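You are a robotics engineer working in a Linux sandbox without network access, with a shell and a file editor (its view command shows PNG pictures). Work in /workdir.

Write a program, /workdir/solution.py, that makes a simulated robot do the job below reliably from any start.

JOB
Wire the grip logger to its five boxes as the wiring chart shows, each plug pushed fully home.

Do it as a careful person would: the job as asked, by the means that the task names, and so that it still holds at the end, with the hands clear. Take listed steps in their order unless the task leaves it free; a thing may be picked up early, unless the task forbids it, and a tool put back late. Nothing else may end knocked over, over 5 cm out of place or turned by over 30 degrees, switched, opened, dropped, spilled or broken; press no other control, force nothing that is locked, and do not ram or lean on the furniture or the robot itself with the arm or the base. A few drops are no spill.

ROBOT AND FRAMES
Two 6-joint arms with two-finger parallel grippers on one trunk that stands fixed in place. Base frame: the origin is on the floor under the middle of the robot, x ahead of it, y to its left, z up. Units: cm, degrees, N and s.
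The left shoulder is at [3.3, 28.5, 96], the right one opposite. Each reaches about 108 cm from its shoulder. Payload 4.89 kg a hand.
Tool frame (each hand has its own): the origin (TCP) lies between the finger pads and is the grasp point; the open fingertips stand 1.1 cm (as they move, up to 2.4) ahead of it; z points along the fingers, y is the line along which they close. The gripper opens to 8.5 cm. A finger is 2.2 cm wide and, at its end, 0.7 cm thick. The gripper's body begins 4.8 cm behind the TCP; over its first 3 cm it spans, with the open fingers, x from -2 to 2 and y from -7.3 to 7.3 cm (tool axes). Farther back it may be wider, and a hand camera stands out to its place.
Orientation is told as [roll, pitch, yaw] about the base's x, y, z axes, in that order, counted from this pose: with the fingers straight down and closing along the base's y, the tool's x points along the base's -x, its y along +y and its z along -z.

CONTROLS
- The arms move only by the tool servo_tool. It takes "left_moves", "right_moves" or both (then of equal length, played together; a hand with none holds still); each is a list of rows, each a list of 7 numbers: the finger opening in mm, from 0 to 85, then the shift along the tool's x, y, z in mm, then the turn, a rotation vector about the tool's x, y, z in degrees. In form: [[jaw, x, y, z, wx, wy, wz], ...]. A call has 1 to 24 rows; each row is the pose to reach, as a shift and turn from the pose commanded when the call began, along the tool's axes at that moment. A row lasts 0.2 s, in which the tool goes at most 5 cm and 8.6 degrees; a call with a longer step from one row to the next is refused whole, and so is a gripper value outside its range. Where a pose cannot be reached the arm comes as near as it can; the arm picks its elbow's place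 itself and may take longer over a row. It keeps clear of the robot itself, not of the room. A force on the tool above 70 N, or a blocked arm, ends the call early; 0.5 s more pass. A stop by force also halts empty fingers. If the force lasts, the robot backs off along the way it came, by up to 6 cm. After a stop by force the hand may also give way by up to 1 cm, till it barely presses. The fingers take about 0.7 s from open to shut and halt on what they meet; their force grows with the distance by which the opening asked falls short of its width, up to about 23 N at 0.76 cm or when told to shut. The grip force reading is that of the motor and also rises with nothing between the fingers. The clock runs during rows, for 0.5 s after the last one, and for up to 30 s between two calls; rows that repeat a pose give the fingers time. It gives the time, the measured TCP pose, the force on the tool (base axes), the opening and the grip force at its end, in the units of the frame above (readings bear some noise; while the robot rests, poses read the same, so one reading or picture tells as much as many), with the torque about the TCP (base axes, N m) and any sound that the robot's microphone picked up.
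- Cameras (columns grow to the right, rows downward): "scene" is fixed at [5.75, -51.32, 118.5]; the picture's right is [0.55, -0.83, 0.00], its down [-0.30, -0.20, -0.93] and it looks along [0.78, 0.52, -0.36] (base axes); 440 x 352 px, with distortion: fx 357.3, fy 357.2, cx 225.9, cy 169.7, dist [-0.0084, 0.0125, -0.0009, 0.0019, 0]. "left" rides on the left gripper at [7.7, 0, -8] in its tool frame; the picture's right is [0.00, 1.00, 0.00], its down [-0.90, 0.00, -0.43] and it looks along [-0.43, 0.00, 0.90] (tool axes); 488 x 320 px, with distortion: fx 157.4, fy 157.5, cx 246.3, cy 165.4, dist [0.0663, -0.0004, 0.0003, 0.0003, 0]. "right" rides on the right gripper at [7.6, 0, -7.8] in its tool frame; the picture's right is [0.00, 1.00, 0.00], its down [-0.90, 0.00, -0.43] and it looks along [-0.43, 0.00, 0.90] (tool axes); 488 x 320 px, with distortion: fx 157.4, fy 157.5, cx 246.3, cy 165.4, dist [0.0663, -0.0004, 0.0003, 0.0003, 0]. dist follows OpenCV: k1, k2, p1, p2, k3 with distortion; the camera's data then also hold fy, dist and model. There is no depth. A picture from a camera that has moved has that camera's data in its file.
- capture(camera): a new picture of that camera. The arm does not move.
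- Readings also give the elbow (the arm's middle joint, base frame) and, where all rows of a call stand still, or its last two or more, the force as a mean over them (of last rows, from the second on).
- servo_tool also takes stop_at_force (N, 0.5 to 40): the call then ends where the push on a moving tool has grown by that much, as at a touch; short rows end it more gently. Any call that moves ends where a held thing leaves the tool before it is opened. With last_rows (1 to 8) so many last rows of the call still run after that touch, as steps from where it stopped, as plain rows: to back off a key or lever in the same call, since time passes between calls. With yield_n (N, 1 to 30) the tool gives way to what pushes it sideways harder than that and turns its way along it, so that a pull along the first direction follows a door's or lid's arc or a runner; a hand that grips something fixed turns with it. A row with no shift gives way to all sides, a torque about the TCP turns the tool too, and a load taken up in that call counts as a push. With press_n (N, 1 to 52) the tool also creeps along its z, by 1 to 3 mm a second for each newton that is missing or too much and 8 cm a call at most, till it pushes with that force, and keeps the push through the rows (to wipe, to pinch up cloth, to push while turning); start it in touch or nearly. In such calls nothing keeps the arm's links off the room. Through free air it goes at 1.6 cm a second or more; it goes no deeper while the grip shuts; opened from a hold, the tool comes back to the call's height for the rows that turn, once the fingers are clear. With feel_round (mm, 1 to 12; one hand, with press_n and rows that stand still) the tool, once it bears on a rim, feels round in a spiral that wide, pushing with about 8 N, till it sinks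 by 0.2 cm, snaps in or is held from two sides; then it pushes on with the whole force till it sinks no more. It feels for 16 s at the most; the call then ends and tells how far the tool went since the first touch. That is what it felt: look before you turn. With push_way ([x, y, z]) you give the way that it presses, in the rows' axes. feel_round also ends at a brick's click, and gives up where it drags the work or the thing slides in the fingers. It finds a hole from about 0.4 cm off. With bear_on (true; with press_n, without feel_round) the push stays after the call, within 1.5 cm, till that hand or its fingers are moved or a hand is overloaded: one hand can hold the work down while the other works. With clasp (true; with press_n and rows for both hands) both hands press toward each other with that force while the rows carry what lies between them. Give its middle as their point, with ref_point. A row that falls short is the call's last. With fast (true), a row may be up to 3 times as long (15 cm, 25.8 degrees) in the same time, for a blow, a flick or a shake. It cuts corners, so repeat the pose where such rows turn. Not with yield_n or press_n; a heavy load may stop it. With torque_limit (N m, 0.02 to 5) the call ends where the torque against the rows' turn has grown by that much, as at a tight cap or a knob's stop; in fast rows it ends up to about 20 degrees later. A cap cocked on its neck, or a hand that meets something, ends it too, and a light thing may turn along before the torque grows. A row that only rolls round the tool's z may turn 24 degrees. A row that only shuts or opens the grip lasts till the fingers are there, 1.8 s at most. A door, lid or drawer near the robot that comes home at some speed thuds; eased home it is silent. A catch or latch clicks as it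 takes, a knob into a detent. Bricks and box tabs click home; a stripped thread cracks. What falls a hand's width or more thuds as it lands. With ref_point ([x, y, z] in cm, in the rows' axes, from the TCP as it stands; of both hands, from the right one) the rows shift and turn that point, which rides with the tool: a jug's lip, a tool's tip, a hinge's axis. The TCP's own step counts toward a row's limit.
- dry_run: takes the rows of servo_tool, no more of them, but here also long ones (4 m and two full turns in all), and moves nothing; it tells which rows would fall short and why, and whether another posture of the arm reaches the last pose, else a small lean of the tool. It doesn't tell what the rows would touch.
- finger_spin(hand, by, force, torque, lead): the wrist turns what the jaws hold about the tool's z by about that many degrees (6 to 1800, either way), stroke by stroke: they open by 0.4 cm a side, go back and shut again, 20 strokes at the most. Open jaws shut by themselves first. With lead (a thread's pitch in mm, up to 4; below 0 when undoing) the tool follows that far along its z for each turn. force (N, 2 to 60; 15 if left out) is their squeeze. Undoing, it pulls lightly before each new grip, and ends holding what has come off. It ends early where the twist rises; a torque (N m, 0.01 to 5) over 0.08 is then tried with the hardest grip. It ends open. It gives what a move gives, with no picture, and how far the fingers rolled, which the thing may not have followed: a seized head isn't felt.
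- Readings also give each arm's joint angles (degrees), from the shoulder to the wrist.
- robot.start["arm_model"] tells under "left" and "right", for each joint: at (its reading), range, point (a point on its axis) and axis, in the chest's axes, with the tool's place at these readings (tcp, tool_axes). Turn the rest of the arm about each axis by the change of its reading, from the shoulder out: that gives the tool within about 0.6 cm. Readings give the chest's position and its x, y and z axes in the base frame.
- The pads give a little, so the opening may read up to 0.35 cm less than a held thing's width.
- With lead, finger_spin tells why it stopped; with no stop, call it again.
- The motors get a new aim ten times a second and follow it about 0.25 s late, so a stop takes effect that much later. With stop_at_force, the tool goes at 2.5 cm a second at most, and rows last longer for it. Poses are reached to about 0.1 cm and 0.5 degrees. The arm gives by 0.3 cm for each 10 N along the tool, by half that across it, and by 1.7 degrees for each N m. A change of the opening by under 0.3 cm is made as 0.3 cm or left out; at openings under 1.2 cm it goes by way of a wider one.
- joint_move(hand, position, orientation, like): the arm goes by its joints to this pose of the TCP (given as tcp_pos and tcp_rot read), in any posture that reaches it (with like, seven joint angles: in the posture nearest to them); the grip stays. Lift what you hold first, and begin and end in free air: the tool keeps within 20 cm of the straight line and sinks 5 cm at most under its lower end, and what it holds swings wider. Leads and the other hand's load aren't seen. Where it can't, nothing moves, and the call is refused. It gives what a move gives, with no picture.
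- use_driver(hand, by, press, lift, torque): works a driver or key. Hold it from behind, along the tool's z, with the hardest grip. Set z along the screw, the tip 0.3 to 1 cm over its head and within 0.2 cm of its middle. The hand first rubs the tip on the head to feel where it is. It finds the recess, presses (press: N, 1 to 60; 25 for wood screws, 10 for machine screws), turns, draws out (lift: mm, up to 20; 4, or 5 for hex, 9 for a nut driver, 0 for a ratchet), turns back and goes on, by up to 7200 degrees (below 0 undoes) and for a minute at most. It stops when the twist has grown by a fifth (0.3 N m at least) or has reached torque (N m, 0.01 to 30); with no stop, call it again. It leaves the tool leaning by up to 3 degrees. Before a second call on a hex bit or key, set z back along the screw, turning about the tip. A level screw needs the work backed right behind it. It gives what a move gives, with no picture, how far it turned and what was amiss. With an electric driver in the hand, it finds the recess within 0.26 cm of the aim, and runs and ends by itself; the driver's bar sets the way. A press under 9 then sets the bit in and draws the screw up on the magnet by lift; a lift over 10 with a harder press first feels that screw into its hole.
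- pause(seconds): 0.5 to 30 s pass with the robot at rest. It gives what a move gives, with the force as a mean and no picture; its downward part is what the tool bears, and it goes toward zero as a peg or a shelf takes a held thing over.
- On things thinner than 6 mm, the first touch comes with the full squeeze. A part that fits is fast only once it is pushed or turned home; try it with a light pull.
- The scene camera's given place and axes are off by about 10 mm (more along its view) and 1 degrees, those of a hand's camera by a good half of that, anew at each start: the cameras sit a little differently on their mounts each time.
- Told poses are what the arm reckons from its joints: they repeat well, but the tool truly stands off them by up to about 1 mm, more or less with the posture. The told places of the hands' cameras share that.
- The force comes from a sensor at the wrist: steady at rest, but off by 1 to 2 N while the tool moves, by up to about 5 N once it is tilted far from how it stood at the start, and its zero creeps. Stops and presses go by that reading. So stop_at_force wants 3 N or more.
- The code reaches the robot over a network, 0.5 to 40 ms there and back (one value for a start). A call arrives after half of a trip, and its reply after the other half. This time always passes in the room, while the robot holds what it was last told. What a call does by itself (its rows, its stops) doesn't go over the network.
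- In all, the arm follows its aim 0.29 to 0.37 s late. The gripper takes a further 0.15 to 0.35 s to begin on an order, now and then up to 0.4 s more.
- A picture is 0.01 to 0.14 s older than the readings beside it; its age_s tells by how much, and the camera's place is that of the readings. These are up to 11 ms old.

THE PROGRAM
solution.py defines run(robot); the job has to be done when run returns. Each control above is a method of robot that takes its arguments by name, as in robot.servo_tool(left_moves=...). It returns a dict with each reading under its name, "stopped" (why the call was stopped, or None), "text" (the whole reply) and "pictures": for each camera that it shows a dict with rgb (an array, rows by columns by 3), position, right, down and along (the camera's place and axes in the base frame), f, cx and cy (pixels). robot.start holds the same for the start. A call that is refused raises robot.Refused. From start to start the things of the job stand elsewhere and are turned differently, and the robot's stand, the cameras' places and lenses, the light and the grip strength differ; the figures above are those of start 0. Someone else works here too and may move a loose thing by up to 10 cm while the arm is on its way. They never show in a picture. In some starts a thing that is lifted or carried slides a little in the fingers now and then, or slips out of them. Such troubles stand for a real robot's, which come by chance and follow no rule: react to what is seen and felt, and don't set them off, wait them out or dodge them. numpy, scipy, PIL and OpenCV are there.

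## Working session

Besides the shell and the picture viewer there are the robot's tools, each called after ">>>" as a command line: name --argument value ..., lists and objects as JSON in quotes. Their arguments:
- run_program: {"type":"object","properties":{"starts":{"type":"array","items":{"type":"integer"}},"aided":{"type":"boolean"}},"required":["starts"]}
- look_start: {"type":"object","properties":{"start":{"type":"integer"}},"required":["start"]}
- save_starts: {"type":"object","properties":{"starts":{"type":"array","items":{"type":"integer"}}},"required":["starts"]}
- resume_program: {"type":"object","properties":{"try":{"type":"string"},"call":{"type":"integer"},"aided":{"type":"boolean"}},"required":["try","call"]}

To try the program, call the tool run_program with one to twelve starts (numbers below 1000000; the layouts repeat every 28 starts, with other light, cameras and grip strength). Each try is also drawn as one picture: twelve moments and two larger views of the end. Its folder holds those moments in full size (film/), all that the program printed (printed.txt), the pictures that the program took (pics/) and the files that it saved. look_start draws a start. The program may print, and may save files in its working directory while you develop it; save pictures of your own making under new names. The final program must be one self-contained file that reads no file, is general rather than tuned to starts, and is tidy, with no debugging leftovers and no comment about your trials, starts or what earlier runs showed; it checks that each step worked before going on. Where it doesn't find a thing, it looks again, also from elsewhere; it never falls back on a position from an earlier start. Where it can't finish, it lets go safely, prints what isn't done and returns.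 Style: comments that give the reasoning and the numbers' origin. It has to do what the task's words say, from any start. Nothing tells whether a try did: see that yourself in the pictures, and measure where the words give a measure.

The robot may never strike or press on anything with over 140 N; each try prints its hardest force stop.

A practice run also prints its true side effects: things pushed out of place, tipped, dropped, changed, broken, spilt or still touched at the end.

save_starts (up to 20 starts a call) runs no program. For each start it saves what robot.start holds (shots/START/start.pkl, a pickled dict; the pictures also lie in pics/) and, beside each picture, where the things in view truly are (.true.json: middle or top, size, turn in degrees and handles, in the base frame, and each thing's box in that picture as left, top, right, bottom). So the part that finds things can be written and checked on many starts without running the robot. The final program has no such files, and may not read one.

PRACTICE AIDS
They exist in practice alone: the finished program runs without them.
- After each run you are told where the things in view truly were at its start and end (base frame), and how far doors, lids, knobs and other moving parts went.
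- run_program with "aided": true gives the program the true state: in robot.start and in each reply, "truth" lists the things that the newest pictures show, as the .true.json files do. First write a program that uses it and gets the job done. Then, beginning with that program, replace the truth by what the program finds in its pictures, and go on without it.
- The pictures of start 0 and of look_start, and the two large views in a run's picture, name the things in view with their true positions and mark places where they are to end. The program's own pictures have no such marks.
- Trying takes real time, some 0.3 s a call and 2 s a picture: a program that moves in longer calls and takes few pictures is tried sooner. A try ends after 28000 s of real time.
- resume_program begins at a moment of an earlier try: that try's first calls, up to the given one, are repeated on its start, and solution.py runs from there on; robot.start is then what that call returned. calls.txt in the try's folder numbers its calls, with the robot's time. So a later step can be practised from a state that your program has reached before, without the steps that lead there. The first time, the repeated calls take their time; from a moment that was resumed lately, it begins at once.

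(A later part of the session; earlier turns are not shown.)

View /workdir/view/a.png

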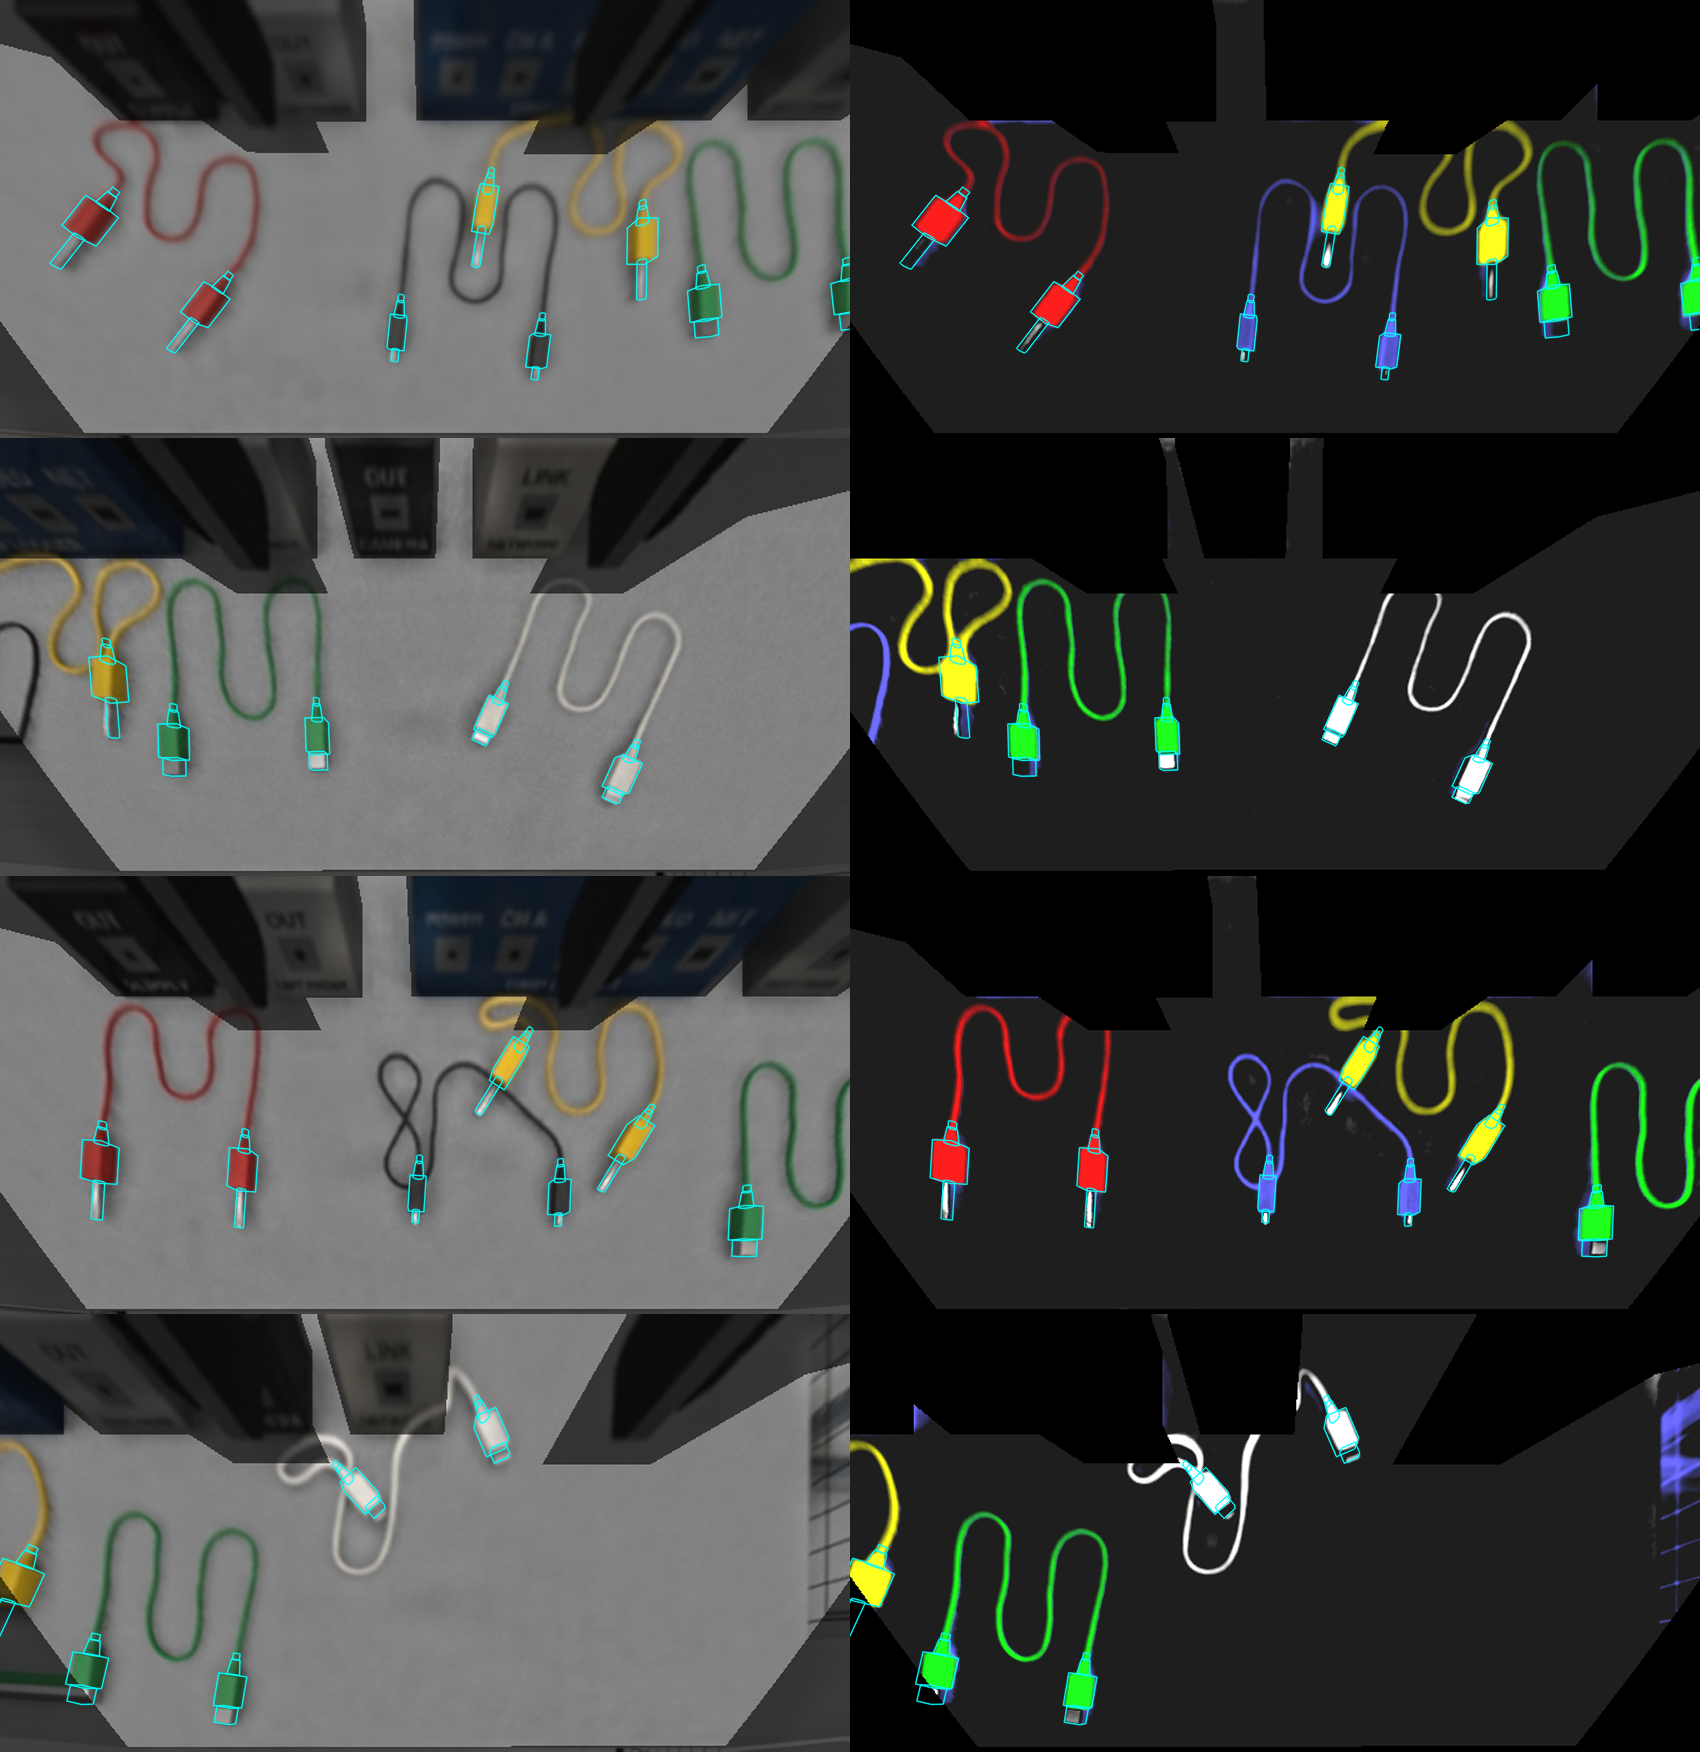

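```bash
cd /workdir; ls; ls src dev runs; cat src/10_head.py src/20_view.py
```

```text
dev
pics
runs
shots
solution.py
src
start0
view
dev:
base.py
cal0.pkl
cal15.pkl
cal22.pkl
cal23.pkl
cal26.pkl
cal4.pkl
geo.py
lib.py
mont.py
t1.py
t2.py
t3.py
t4.py
t5.py

runs:
002_start1
004_start0
005_start0
006_start0
006_start15
006_start22
006_start23
006_start26
006_start4
007_start0

src:
10_head.py
20_view.py
30_plugs.py
"""Wire the grip logger to its five boxes.

The hand cameras first survey the row of sockets from several sides, which also shows how each
camera really sits on its mount. Then plug after plug is found on the bench, taken from above
with the camera over its cord, turned towards its socket, pushed home and checked.

Units are cm, degrees and N, in the base frame unless a comment says otherwise.
"""
import math
from dataclasses import dataclass, field

import cv2
import numpy as np
from scipy import ndimage
from scipy.optimize import least_squares
from scipy.spatial.transform import Rotation

UP = np.array([0.0, 0.0, 1.0])
HANDS = ("left", "right")


# ------------------------------------------------------------------ the things on the bench
# Sizes were measured in rectified pictures of the hand cameras.

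@dataclass(frozen=True)
class Shape:
    """A kind of plug: a box-shaped body with a pin in front, and the hole that takes it."""
    length: float
    width: float
    height: float
    pin: float
    pin_width: float
    pin_height: float
    round: bool


JACK = Shape(3.0, 1.5, 1.5, 3.0, 0.64, 0.64, True)
PLUGS = {
    "black": Shape(2.6, 1.3, 1.3, 0.95, 0.55, 0.55, True),
    "red": JACK,
    "yellow": JACK,
    "white": Shape(2.6, 1.7, 1.1, 0.9, 1.2, 0.45, False),
    "green": Shape(2.6, 1.5, 1.3, 1.3, 1.17, 0.8, False),
}
RELIEF = 1.2          # length of the cone between a plug's body and its cord
CORD_RADIUS = 0.23

# The wiring chart: each socket with the lead that it takes, and its place along the row,
# counted to the left from the logger's middle socket.
CHART = (
    ("SUPPLY", "black", 31.5), ("LEFT FINGER", "red", 19.5),
    ("POWER", "black", 8.8), ("CH A", "red", 4.4), ("CH B", "yellow", 0.0),
    ("VIDEO", "white", -4.4), ("NET", "green", -8.8),
    ("RIGHT FINGER", "yellow", -18.5), ("CAMERA", "white", -28.5), ("NETWORK", "green", -38.5),
)
# Each housing: the socket in the middle of its front, how far behind that socket it begins,
# and its width, depth and height. The last one is the camera box's lens.
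HOUSINGS = (
    ("SUPPLY", 0.0, 7.4, 8.4, 7.4), ("LEFT FINGER", 0.0, 7.0, 7.0, 7.2),
    ("CH B", 0.0, 23.0, 9.0, 8.4), ("RIGHT FINGER", 0.0, 7.0, 7.0, 7.2),
    ("CAMERA", 0.0, 6.0, 6.0, 7.4), ("NETWORK", 0.0, 7.0, 8.0, 7.4),
    ("CAMERA", 3.0, 2.8, 3.2, 9.8),
)
BENCH_Z = 74.0
SOCKET_Z = BENCH_Z + 3.6
ROW_X = 86.5          # where the search for the row's front begins
BENCH_DEPTH = 25.6    # from the row's front to the bench's near edge


def heading(yaw):
    """The level unit vector that points along this yaw."""
    return np.array([math.cos(math.radians(yaw)), math.sin(math.radians(yaw)), 0.0])


def wrap(angle):
    return (angle + 180.0) % 360.0 - 180.0


def frame(yaw, pitch=0.0):
    """Columns: ahead (raised by pitch), to the left, and up."""
    ahead, left = heading(yaw), heading(yaw + 90.0)
    c, s = math.cos(math.radians(pitch)), math.sin(math.radians(pitch))
    return np.column_stack([c * ahead + s * UP, left, c * UP - s * ahead])


def ramp(value, low, high):
    """0 at low, 1 at high, straight in between."""
    return np.clip((value - low) / (high - low), 0.0, 1.0)


@dataclass(eq=False)
class Socket:
    name: str
    lead: str
    place: np.ndarray     # the middle of the hole's mouth
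    filled: bool = False
    failures: int = 0

    @property
    def shape(self):
        return PLUGS[self.lead]


class Row:
    """The ten sockets and the housings that carry them. All face the same way."""

    def __init__(self, places, yaw=0.0):
        self.yaw = yaw
        self.axes = frame(yaw)
        self.inward = self.axes[:, 0]
        self.sockets = [Socket(name, lead, place) for (name, lead, _), place in zip(CHART, places)]
        by_name = {s.name: s.place for s in self.sockets}
        self.middle = by_name["CH B"]
        self.blocks = []      # lowest and highest corner of each housing, in the row's axes
        for name, behind, width, depth, height in HOUSINGS:
            x, y, _ = by_name[name] @ self.axes
            self.blocks.append((np.array([x + behind, y - width / 2, BENCH_Z]),
                                np.array([x + behind + depth, y + width / 2, BENCH_Z + height])))

    def depth(self, points):
        """How far points lie behind the row's front (negative: before it)."""
        return (points - self.middle) @ self.inward

    def clearance(self, points):
        """Distance of each point from the nearest housing."""
        local = points @ self.axes
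        gaps = [np.linalg.norm(np.maximum(np.maximum(low - local, local - high), 0.0), axis=-1)
                for low, high in self.blocks]
        return np.min(gaps, axis=0)

    def hides(self, eye, points, margin):
        """Whether a housing, grown by the margin, stands between the eye and each point."""
        start = (eye @ self.axes).astype(np.float32)
        way = (points @ self.axes).astype(np.float32) - start
        way[way == 0] = 1e-6
        hidden = np.zeros(points.shape[:-1], bool)
        for low, high in self.blocks:
            a, b = (low - margin - start) / way, (high + margin - start) / way
            enter, leave = np.minimum(a, b).max(-1), np.maximum(a, b).min(-1)
            hidden |= (enter < leave) & (enter < 1.0) & (leave > 0.0)
        return hidden


# ------------------------------------------------------------------ pictures

def fingertip(opening):
    """How far the fingertips stand ahead of the TCP: 1.1 open, 2.4 shut, on a 5.7 cm link."""
    return math.sqrt(5.7 ** 2 - (opening / 2 - 0.57) ** 2) - 3.3


class View:
    """A picture of a hand's camera, with the pose of that hand."""

    def __init__(self, hand, picture, tcp, tool, opening, mount):
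        self.hand, self.tcp, self.tool, self.opening = hand, tcp, tool, opening
        self.rgb = np.asarray(picture["rgb"], np.float32)
        self.told_eye = np.array(picture["position"], float)
        told = np.column_stack([picture["right"], picture["down"], picture["along"]])
        self.told_axes = Rotation.from_matrix(told).as_matrix()
        self.focus = np.array([picture["f"], picture.get("fy", picture["f"])])
        self.centre = np.array([picture["cx"], picture["cy"]])
        self.dist = np.array(picture.get("dist", np.zeros(5)), float)
        self.set_mount(mount)

    def set_mount(self, mount):
        """mount: the camera's true shift (cm) and turn (degrees) in its told axes."""
        self.eye = self.told_eye + self.told_axes @ mount[:3]
        self.axes = self.told_axes @ Rotation.from_rotvec(mount[3:], degrees=True).as_matrix()

    def project(self, points):
        """Pixels of points, by OpenCV's lens model; far outside for points behind the camera."""
        local = (points - self.eye) @ self.axes
        depth = np.maximum(local[..., 2], 1e-3)
        x, y = np.clip(local[..., 0] / depth, -3, 3), np.clip(local[..., 1] / depth, -3, 3)
        k1, k2, p1, p2, k3 = self.dist
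        r2 = np.minimum(x * x + y * y, 4.0)
        gain = 1 + r2 * (k1 + r2 * (k2 + r2 * k3))
        u = x * gain + 2 * p1 * x * y + p2 * (r2 + 2 * x * x)
        v = y * gain + 2 * p2 * x * y + p1 * (r2 + 2 * y * y)
        return np.stack([u, v], -1) * self.focus + self.centre

    def sample(self, grid):
        """The colours at a grid of points, and whether the picture shows each of them."""
        pixels = self.project(grid).astype(np.float32)
        rows, columns = self.rgb.shape[:2]
        inside = ((pixels >= 1) & (pixels <= (columns - 2, rows - 2))).all(-1)
        colours = cv2.remap(self.rgb, pixels, None, cv2.INTER_CUBIC, borderMode=cv2.BORDER_REPLICATE)
        return np.maximum(colours, 0.0), inside & ~self.behind_fingers(grid)

    def behind_fingers(self, points):
        """Whether the gripper may be in the line of sight to each point."""
        eye = (self.eye - self.tcp) @ self.tool
        way = (points - self.eye) @ self.tool
        run = np.maximum(-way[..., 0], 1e-3)

        def crossing(x):
            share = (eye[0] - x) / run
            return np.abs(eye[1] + share * way[..., 1]), eye[2] + share * way[..., 2]

        tip, half = fingertip(self.opening), self.opening / 2
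        near_y, near_z = crossing(1.3)
        far_y, far_z = crossing(-1.4)
        past_tips = near_z > tip + 0.25
        between = (far_y < half - 0.15) & (near_z > -4.5)
        # The pad's outer side slopes away for 2.5 cm; above that the links spread quickly.
        above = tip - near_z
        outside = near_y > half + 1.2 + 0.45 * above + 2.2 * np.maximum(above - 2.0, 0.0)
        return ~(past_tips | between | outside)


def plane_grid(origin, across, down, columns, rows, step):
    """Points of a plane, laid out like a picture's pixels."""
    v, u = np.mgrid[0:rows, 0:columns]
    return origin + step * (u[..., None] * across + v[..., None] * down)


# ------------------------------------------------------------------ finding the sockets

FACE_STEP = 0.08      # cm per sample of a housing's front, a little finer than a pixel there
HOLE_HALF = 13        # samples; the pattern then stays within the 2.4 cm plate round a hole


def hole_pattern(shape):
    """A dark hole, a little wider than its pin, on an even plate."""
    size = 2 * HOLE_HALF + 1
    x, y = (np.mgrid[0:4 * size, 0:4 * size][::-1] - 2 * size + 0.5) * FACE_STEP / 4
    a, b = shape.pin_width / 2 + 0.07, shape.pin_height / 2 + 0.07
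    hole = np.hypot(x, y) < a if shape.round else (np.abs(x) < a) & (np.abs(y) < b)
    hole = cv2.resize(hole.astype(np.float32), (size, size), interpolation=cv2.INTER_AREA)
    return 1.0 - cv2.GaussianBlur(hole, (0, 0), 1.3)


def hole_scores(view, middle, yaw, shape, reach_y, reach_z):
    """How like a hole the front looks round a place, so many samples to each side and up and down."""
    across, a, b = heading(yaw - 90.0), reach_y + HOLE_HALF, reach_z + HOLE_HALF
    grid = plane_grid(middle - FACE_STEP * (a * across - b * UP), across, -UP,
                      2 * a + 1, 2 * b + 1, FACE_STEP)
    colours, shown = view.sample(grid)
    grey, pattern = colours.mean(-1), hole_pattern(shape)
    score = cv2.matchTemplate(grey, pattern, cv2.TM_CCOEFF_NORMED)
    inner = (slice(HOLE_HALF, -HOLE_HALF),) * 2
    whole = cv2.erode(shown.astype(np.uint8), np.ones(pattern.shape, np.uint8))[inner] > 0
    # Grain on an even face may look like a hole too, but is far too faint for one.
    dark = cv2.blur(grey, (5, 5))[inner] < 0.9 * cv2.blur(grey, pattern.shape)[inner]
    return np.where(whole & dark, score, 0.0)


def find_row(views):
    """The row's place, to about a centimetre, from the whole pattern of holes; None if unsure."""
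    reach = int(70 / FACE_STEP)
    ys = (reach - np.arange(2 * reach + 1)) * FACE_STEP
    middle = np.array([ROW_X, 0.0, SOCKET_Z])
    profiles = {}
    for shape in set(PLUGS.values()):
        # The uncorrected cameras put a hole up to 1.5 cm too high or low and 0.6 cm aside.
        best = np.max([hole_scores(v, middle, 0.0, shape, reach, 20).max(0) for v in views], axis=0)
        profiles[shape] = ndimage.uniform_filter1d(
            ndimage.maximum_filter1d(ramp(best, 0.7, 0.9), 13), 9)
    votes = sum(np.interp(-(ys + offset), -ys, profiles[PLUGS[lead]], 0.0, 0.0)
                for _, lead, offset in CHART)
    y = ys[votes.argmax()]
    if votes.max() < 5.5 or votes.max() < votes[np.abs(ys - y) > 2.5].max() + 1.0:
        return None
    return Row([middle + (0.0, y + offset, 0.0) for _, _, offset in CHART])


def see_hole(view, socket, yaw, reach):
    """The pixel of a socket's hole if it shows within so many samples of its expected place."""
    score = hole_scores(view, socket.place, yaw, socket.shape, reach, reach)
    v, u = np.unravel_index(score.argmax(), score.shape)
    if not (0 < u < 2 * reach and 0 < v < 2 * reach) or score[v - 1:v + 2, u - 1:u + 2].min() < 0.6:
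        return None
    if score[v, u] < 0.86:    # lettering reaches 0.8, clear holes 0.9 and more
        return None

    def peak(a, b, c):
        return 0.5 * (a - c) / min(a - 2 * b + c, -1e-6)

    right, down = u + peak(*score[v, u - 1:u + 2]) - reach, v + peak(*score[v - 1:v + 2, u]) - reach
    return view.project(socket.place + FACE_STEP * (right * heading(yaw - 90.0) - down * UP))


def adjust(views, row):
    """Fit both camera mounts and all sockets to the holes in the views (bundle adjustment).

    Returns the row, the mounts, and for each hand the number of holes that agree with the fit.
    """
    offsets = np.array([offset for _, _, offset in CHART])
    # Spread of a mount's shift and turn, as the robot's description gives them.
    mount_spread = np.tile([0.5, 0.5, 0.9, 0.6, 0.6, 0.6], 2)
    pixel_spread = 0.25

    def unpack(values):
        mounts = dict(zip(HANDS, values[:12].reshape(2, 6)))
        x, y, yaw = values[12:15]
        places = (x, y, SOCKET_Z) + offsets[:, None] * heading(yaw + 90.0) + values[15:].reshape(-1, 3)
        for view in views:
            view.set_mount(mounts[view.hand])
        return mounts, places, yaw

    def misses(values):
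        places = unpack(values)[1]
        return [views[i].project(places[seen]) - pixels for i, seen, pixels in sightings]

    def residuals(values):
        # A socket is held loosely to the row's pattern, so that a hidden one has a place too.
        return np.concatenate([values[:12] / mount_spread, values[14:15] / 3.0, values[15:] / 0.06]
                              + [miss.ravel() / pixel_spread for miss in misses(values)])

    values = np.concatenate([np.zeros(12), row.middle[:2], np.zeros(1 + 3 * len(CHART))])
    mounts = unpack(values)[0]
    agreeing = dict.fromkeys(HANDS, 0)
    for reach in (20, 8, 5):
        sightings = []
        for i, view in enumerate(views):
            found = {j: see_hole(view, s, row.yaw, reach) for j, s in enumerate(row.sockets)}
            seen = [j for j in found if found[j] is not None]
            if seen:
                sightings.append((i, seen, np.array([found[j] for j in seen])))
        if not sightings:
            return row, mounts, agreeing
        values = least_squares(residuals, values, loss="soft_l1", f_scale=1.5, max_nfev=40).x
        mounts, places, yaw = unpack(values)
        row = Row(places, yaw)
    for (i, _, _), miss in zip(sightings, misses(values)):
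        agreeing[views[i].hand] += int((np.linalg.norm(miss, axis=1) < 0.7).sum())
    return row, mounts, agreeing
```

```bash
cd /workdir; cat src/30_plugs.py; cat dev/lib.py dev/t5.py dev/base.py
```

```text
# ------------------------------------------------------------------ finding the plugs

PLAN_STEP = 0.1
PLAN_Z = BENCH_Z + 0.5    # between the middle of a lying cord and that of a lying plug
BOX_CORNERS = np.array([[x, y, z] for x in (-0.5, 0.5) for y in (-0.5, 0.5) for z in (-0.5, 0.5)])


@dataclass(eq=False)
class Plug:
    lead: str
    centre: np.ndarray    # of the body
    yaw: float            # the way that the pin points
    pitch: float = 0.0
    match: float = 1.0
    failures: int = 0

    @property
    def shape(self):
        return PLUGS[self.lead]

    @property
    def axes(self):
        return frame(self.yaw, self.pitch)

    def parts(self):
        return [self.centre + part @ self.axes.T for part in plug_parts(self.shape)]


def plug_parts(shape):
    """Corners of the body, the strain relief, the cord's beginning and the pin, in a plug's axes."""
    def ring(x, radius):
        return [(x, radius * math.cos(a), radius * math.sin(a)) for a in np.arange(8) * math.pi / 4]

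    rear, front = -shape.length / 2, shape.length / 2
    body = BOX_CORNERS * (np.array([shape.length, shape.width, shape.height]) - 0.06)  # round edges
    relief = ring(rear, 0.43) + ring(rear - RELIEF, 0.29)
    cord = ring(rear - RELIEF, CORD_RADIUS) + ring(rear - RELIEF - 0.5, CORD_RADIUS)
    if shape.round:
        pin = ring(front, shape.pin_width / 2) + ring(front + shape.pin, shape.pin_width / 2)
    else:
        pin = BOX_CORNERS * (shape.pin, shape.pin_width, shape.pin_height) + (front + shape.pin / 2, 0, 0)
    return [np.array(part) for part in (body, relief, cord, pin)]


def outside_by(corners, points):
    """How far 2-D points lie outside the convex hull of the corners (negative: inside)."""
    hull = corners[cv2.convexHull(corners.astype(np.float32), returnPoints=False).ravel()]
    sides = np.roll(hull, -1, axis=0) - hull
    normals = sides[:, ::-1] * (1, -1) / np.maximum(np.linalg.norm(sides, axis=1), 1e-9)[:, None]
    return (points @ normals.T - (hull * normals).sum(1)).max(-1)


def lead_colours(tint):
    """How much of each lead's colour (0 to 1) there is in colours given relative to the bench's.

    Each ramp's middle lies half way between the grey bench and the lead, so that an edge is
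    found in the same place in a sharp picture and in a soft one.
    """
    red, green, blue = np.moveaxis(tint, -1, 0)
    light = tint.mean(-1)
    scale = np.maximum(light, 0.5)
    plain = 1.0 - ramp((tint.max(-1) - tint.min(-1)) / scale, 0.25, 0.45)
    return {
        "red": ramp((red - 1.8 * green + 0.8 * blue) / scale, 0.15, 0.9) * (red > green),
        "yellow": ramp((green - blue) / scale, 0.15, 0.65) * ramp((red - green) / scale, -0.15, 0.0),
        "green": ramp((green - red) / scale, 0.12, 0.6) * ramp((green - blue) / scale, 0.0, 0.15),
        "black": ramp(light, 0.75, 0.35) * plain,
        "white": ramp(light, 1.06, 1.36) * plain,
    }


class Plan:
    """A view redrawn on the bench top, with the colour of each lead marked in it."""

    def __init__(self, view, row):
        self.view, self.row = view, row
        self.corner = np.array([row.middle[0] - BENCH_DEPTH, view.eye[1] - 34.0, PLAN_Z])
        self.grid = plane_grid(self.corner, heading(0.0), heading(90.0), 350, 680, PLAN_STEP)
        colours, self.shown = view.sample(self.grid)
        self.shown &= ~row.hides(view.eye, self.grid, 0.25)
        # Flatter than about 25 degrees a plug is a few pixels long and hides what lies behind it.
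        away = np.linalg.norm(self.grid[..., :2] - view.eye[:2], axis=-1)
        self.slant = away / (view.eye[2] - PLAN_Z)
        on_bench = self.grid - (self.grid - view.eye) * (PLAN_Z - BENCH_Z) / (PLAN_Z - view.eye[2])
        self.shown &= (self.slant < 2.1) & (row.depth(on_bench) > -BENCH_DEPTH + 0.3)
        for socket in row.sockets:
            if socket.filled:
                self.blank(seated_plug(socket, row))
        self.bench = np.median(colours[self.shown], axis=0) if self.shown.any() else np.ones(3)
        self.tint = colours / self.bench_colours(colours)
        self.colours = {lead: c * self.shown for lead, c in lead_colours(self.tint).items()}

    def bench_colours(self, colours):
        """The bare bench's colour at each place, so that soft shadows and the cast drop out."""
        local = np.broadcast_to(self.bench, colours.shape)
        for darkest, brightest in ((0.6, 1.2), (0.75, 1.1)):
            tint = colours / local
            light = tint.mean(-1)
            bare = self.shown & (light > darkest) & (light < brightest) & (np.ptp(tint, axis=-1) < 0.15)
            bare = cv2.erode(bare.astype(np.float32), np.ones((3, 3)))
            weight = cv2.GaussianBlur(bare, (0, 0), 13.0)[..., None]
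            total = cv2.GaussianBlur(colours * bare[..., None], (0, 0), 13.0)
            local = (total + 0.01 * local) / (weight + 0.01)
        return np.maximum(local, 1.0)

    def cast(self, points):
        """Where points appear in the plan (x, y), as seen from the camera."""
        eye = self.view.eye
        return eye[:2] + (points[..., :2] - eye[:2]) * (PLAN_Z - eye[2]) / (points[..., 2:] - eye[2])

    def cells(self, xy):
        return (xy - self.corner[:2]) / PLAN_STEP

    def blank(self, plug):
        shown = self.shown.astype(np.uint8)
        for part in plug.parts()[:2]:
            hull = cv2.convexHull(np.round(self.cells(self.cast(part))).astype(np.int32))
            cv2.fillConvexPoly(shown, hull, 0)
            cv2.polylines(shown, [hull], True, 0, 5)
        self.shown = shown > 0

    def window(self, xy, reach):
        column, line = np.round(self.cells(xy)).astype(int)
        n = int(reach / PLAN_STEP)
        return (slice(max(line - n, 0), max(line + n + 1, 0)),
                slice(max(column - n, 0), max(column + n + 1, 0)))

    def shows(self, xy):
        """Whether a plug at this place would be in plain sight."""
        near = self.window(xy, 1.5)
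        shown = self.shown[near]
        return shown.size > 600 and shown.mean() > 0.9 and self.slant[near].mean() < 1.5

    def find_plugs(self, lead):
        """The plugs of this colour that lie in sight, best match first."""
        # A body is at least 1.3 cm wide, a cord under 0.5 cm.
        thickness = cv2.distanceTransform((self.colours[lead] > 0.5).astype(np.uint8), cv2.DIST_L2, 5)
        thickness = cv2.GaussianBlur(thickness, (0, 0), 2.0) * PLAN_STEP
        found = []
        for _ in range(7):
            line, column = np.unravel_index(thickness.argmax(), thickness.shape)
            if thickness[line, column] < 0.3:
                break
            cv2.circle(thickness, (int(column), int(line)), 15, 0.0, -1)
            plug = self.fit_plug(lead, self.grid[line, column, :2])
            if plug.match > 0.5:
                found.append(plug)
        plugs = []
        for plug in sorted(found, key=lambda p: -p.match):
            if all(np.linalg.norm(plug.centre - other.centre) > 1.2 for other in plugs):
                plugs.append(plug)
        return plugs

    def fit_plug(self, lead, xy):
        """Fit the outline of a plug that lies flat to the colour round a place."""
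        shape = PLUGS[lead]
        near = self.window(xy, 4.6)
        points = self.grid[near][..., :2].reshape(-1, 2)
        colour = self.colours[lead][near].ravel()
        # Another lead may lie over the plug; black is left out, as shadows share it.
        others = [self.colours[k][near].ravel() for k in PLUGS if k not in (lead, "black")]
        trust = self.shown[near].ravel() * (1.0 - np.max(others, axis=0))
        z = BENCH_Z + shape.height / 2

        def outline(pose, where):
            parts = Plug(lead, np.array([pose[0], pose[1], z]), pose[2]).parts()
            body, relief, cord, pin = (outside_by(self.cast(part), where) for part in parts)
            return body, np.minimum(relief, cord), pin

        def misfit(pose, use):
            body, tail, pin = outline(pose, points[use])
            expected = 0.5 - 0.5 * np.tanh(np.minimum(body, tail) / 0.14)
            # The pin is chrome: it may show any colour, and may stand before the body.
            return (expected - colour[use]) * trust[use] * (0.3 + 0.7 * ramp(pin, -0.05, 0.15))

        start = xy + (self.view.eye[:2] - xy) * (z - PLAN_Z) / (self.view.eye[2] - PLAN_Z)
        sparse = np.flatnonzero(np.linalg.norm(points - xy, axis=1) < 3.0)[::5]
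        rough = min(range(0, 180, 15), key=lambda a: sum(
            np.square(misfit((*start, a + half), sparse)).sum() for half in (0, 180)))
        fits = []
        for yaw in (rough, rough + 180.0):
            pose = np.array([*start, yaw])
            for margin, every in ((0.9, 5), (0.45, 2)):
                body, tail, _ = outline(pose, points)
                use = np.flatnonzero(np.minimum(body, tail) < margin)[::every]
                if len(use) > 10:
                    pose = least_squares(misfit, pose, args=(use,), x_scale=(1, 1, 30), max_nfev=15,
                                         loss="soft_l1", f_scale=0.3, xtol=1e-4, ftol=1e-3).x
            body, tail, pin = outline(pose, points)

            def share(region, unseen):
                """Mean colour of a region; what can't be seen counts as the given value."""
                mixed = colour * trust + unseen * (1.0 - trust)
                return mixed[region].mean() if region.any() else unseen

            ahead = (points - self.cast(np.array([pose[0], pose[1], z]))) @ heading(pose[2])[:2]
            rim = (body > 0.15) & (body < 0.5) & (tail > 0.15) & (pin > 0.1)
            # Filled body, bare rim; the relief behind and nothing in front tell the way round.
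            match = (share(body < -0.1, 0.4) - share(rim, 0.15)
                     + 0.3 * (share((tail < -0.05) & (body > 0.1), 0.5) - 1.0)
                     - 0.3 * share((body > 0.2) & (body < 1.2) & (ahead > 0) & (pin < 0.1), 0.3)
                     * (0.5 if lead == "white" else 1.0))
            fits.append(Plug(lead, np.array([pose[0], pose[1], z]), wrap(pose[2]), match=match))
        return max(fits, key=lambda p: p.match)


def seated_plug(socket, row, gap=0.0):
    """The plug as it sits in its socket, with a gap between its body and the plate."""
    return Plug(socket.lead, socket.place - (socket.shape.length / 2 + gap) * row.inward, row.yaw)

import glob, pickle, json, sys, time
import numpy as np
np.set_printoptions(suppress=True, linewidth=200, precision=2)
for f in sorted(glob.glob('/workdir/src/*.py')):
    exec(compile(open(f).read(), f, 'exec'))
def load_old(s):
    L = pickle.load(open(f'/workdir/runs/006_start{s}/log.pkl', 'rb'))
    return [View(p['cam'], p, p['pos'], p['R'], 8.5, np.zeros(6)) for p in L]
def start_truth(s):
    T = {}
    for c in ('scene', 'left', 'right'):
        for t in json.load(open(f'/workdir/shots/{s%28}/pics/000_{c}.true.json'))['things']:
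            if 'plug' in t['name']: T[(t['name'], tuple(t['centre']))] = t
    return list(T.values())
def true_plug(t):
    lead=t['name'].split()[0]; sh=PLUGS[lead]; yaw=wrap(t['yaw']+90)
    c=np.array(t['centre'],float)+heading(yaw)*(RELIEF-sh.pin)/2
    return Plug(lead,c,yaw,pitch=90-t['tilt'])
COL={'red':(255,0,0),'yellow':(255,255,0),'green':(0,255,0),'black':(80,80,255),'white':(255,255,255)}
def draw_plan(P,plugs=(),scale=1):
    a=(P.tint*130).clip(0,255); a[~P.shown]*=.4
    b=np.zeros_like(a)+P.shown[...,None]*30
    for k,c in P.colours.items(): b+=c[...,None]*np.array(COL[k])
    out=[]
    for im in (a,b):
        im=cv2.resize(im.clip(0,255).astype(np.uint8),None,fx=scale,fy=scale,interpolation=cv2.INTER_CUBIC)
        for p in plugs:
            for part in p.parts():
                h=cv2.convexHull(np.round(((P.cells(P.cast(part))+.5)*scale-.5)*16).astype(np.int32)); cv2.polylines(im,[h],True,(0,255,255),1,cv2.LINE_AA,4)
        out.append(im.transpose(1,0,2)[::-1,::-1])
    return out
exec(open('/workdir/dev/lib.py').read())
ims=[]
for s in (0,4,22,23,26,15):
    V=load_old(s); pl,yaw,m=pickle.load(open(f'dev/cal{s}.pkl','rb')); row=Row(pl,yaw)
    T=[true_plug(t) for t in start_truth(s)]
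    for i in (0,1,10,11):
        v=V[i]; v.set_mount(m[v.hand]); t=time.time(); P=Plan(v,row); t1=time.time(); out=[]; allp=[]
        for lead in PLUGS:
            F=P.find_plugs(lead); allp+=F
            for f in F:
                q=min([q for q in T if q.lead==lead],key=lambda q:np.linalg.norm(q.centre-f.centre))
                d=(f.centre-q.centre)@q.axes
                out.append('%s %.2f(%.2f %.2f %.0f)'%(lead[0],f.match,d[0],d[1],wrap(f.yaw-q.yaw)))
            for q in T:
                if q.lead==lead and P.shows(q.centre[:2]) and not any(np.linalg.norm(q.centre-f.centre)<1 for f in F): out.append('MISS '+lead)
        print(s,i,'%.1f %.1f'%(t1-t,time.time()-t1),' '.join(out))
        if (s,i) in ((4,10),(4,11),(15,11),(23,10)): ims.append(np.hstack(draw_plan(P,allp,1.25)))
cv2.imwrite('view/a.png',np.vstack(ims)[...,::-1])
import math, pickle
import numpy as np, cv2
from scipy.spatial.transform import Rotation as Rot

R0 = np.diag([-1.0, 1.0, -1.0])
def rpy(r, p, y):
    return Rot.from_euler('xyz', [r, p, y], degrees=True).as_matrix() @ R0

class Bot:
    def __init__(s, robot):
        s.r = robot; s.last = robot.start; s.jaw = {'left': 85, 'right': 85}; s.log = []
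    def pose(s, h):
        return np.array(s.last[h + '_tcp_pos'], float), rpy(*s.last[h + '_tcp_rot'])
    def move(s, h, p, R=None, jaw=None, step=4.0, turn=8.0, hold=0, **kw):
        if jaw is not None: s.jaw[h] = jaw
        while True:
            p0, Rr = s.pose(h)
            Rt = Rr if R is None else R
            d = Rr.T @ (np.array(p, float) - p0); w = Rot.from_matrix(Rr.T @ Rt).as_rotvec(degrees=True)
            n = max(1, int(math.ceil(max(np.linalg.norm(d) / step, np.linalg.norm(w) / turn))))
            m = min(n, 24)
            rows = [[s.jaw[h], *(d * 10 * k / n), *(w * k / n)] for k in range(1, m + 1)]
            rows += [rows[-1]] * min(hold, 24 - m)
            s.last = s.r.servo_tool(**{h + '_moves': [[float(v) for v in r] for r in rows]}, **kw)
            if s.last['stopped']: print('STOP', s.last['stopped'])
            if n <= 24 or s.last['stopped']: return s.last
    def cap(s, c, tag=''):
        r = s.r.capture(camera=c)
        p = dict(r['pictures'][c]); p['cam'] = c; p['tag'] = tag
        for k in r:
            if k not in ('pictures',): p['r_' + k] = r[k]
        s.log.append(p)
        return p
    def save(s, name='log.pkl'):
        pickle.dump(s.log, open(name, 'wb'))
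    def move2(s, goals, step=4.5, turn=8.3):
        while True:
            D = {}
            for h, (p, R) in goals.items():
                p0, Rr = s.pose(h)
                D[h] = (Rr.T @ (np.array(p, float) - p0), Rot.from_matrix(Rr.T @ R).as_rotvec(degrees=True))
            n = max(1, int(math.ceil(max(max(np.linalg.norm(d) / step, np.linalg.norm(w) / turn) for d, w in D.values()))))
            m = min(n, 24)
            s.last = s.r.servo_tool(**{h + '_moves': [[float(v) for v in [s.jaw[h], *(d * 10 * k / n), *(w * k / n)]] for k in range(1, m + 1)] for h, (d, w) in D.items()})
            if s.last['stopped']: print('STOP', s.last['stopped'])
            if n <= 24 or s.last['stopped']: return s.last
def att(yaw, tilt, spin=0):
    return Rot.from_euler('zyz', [spin, -tilt, yaw], degrees=True).as_matrix() @ R0
```

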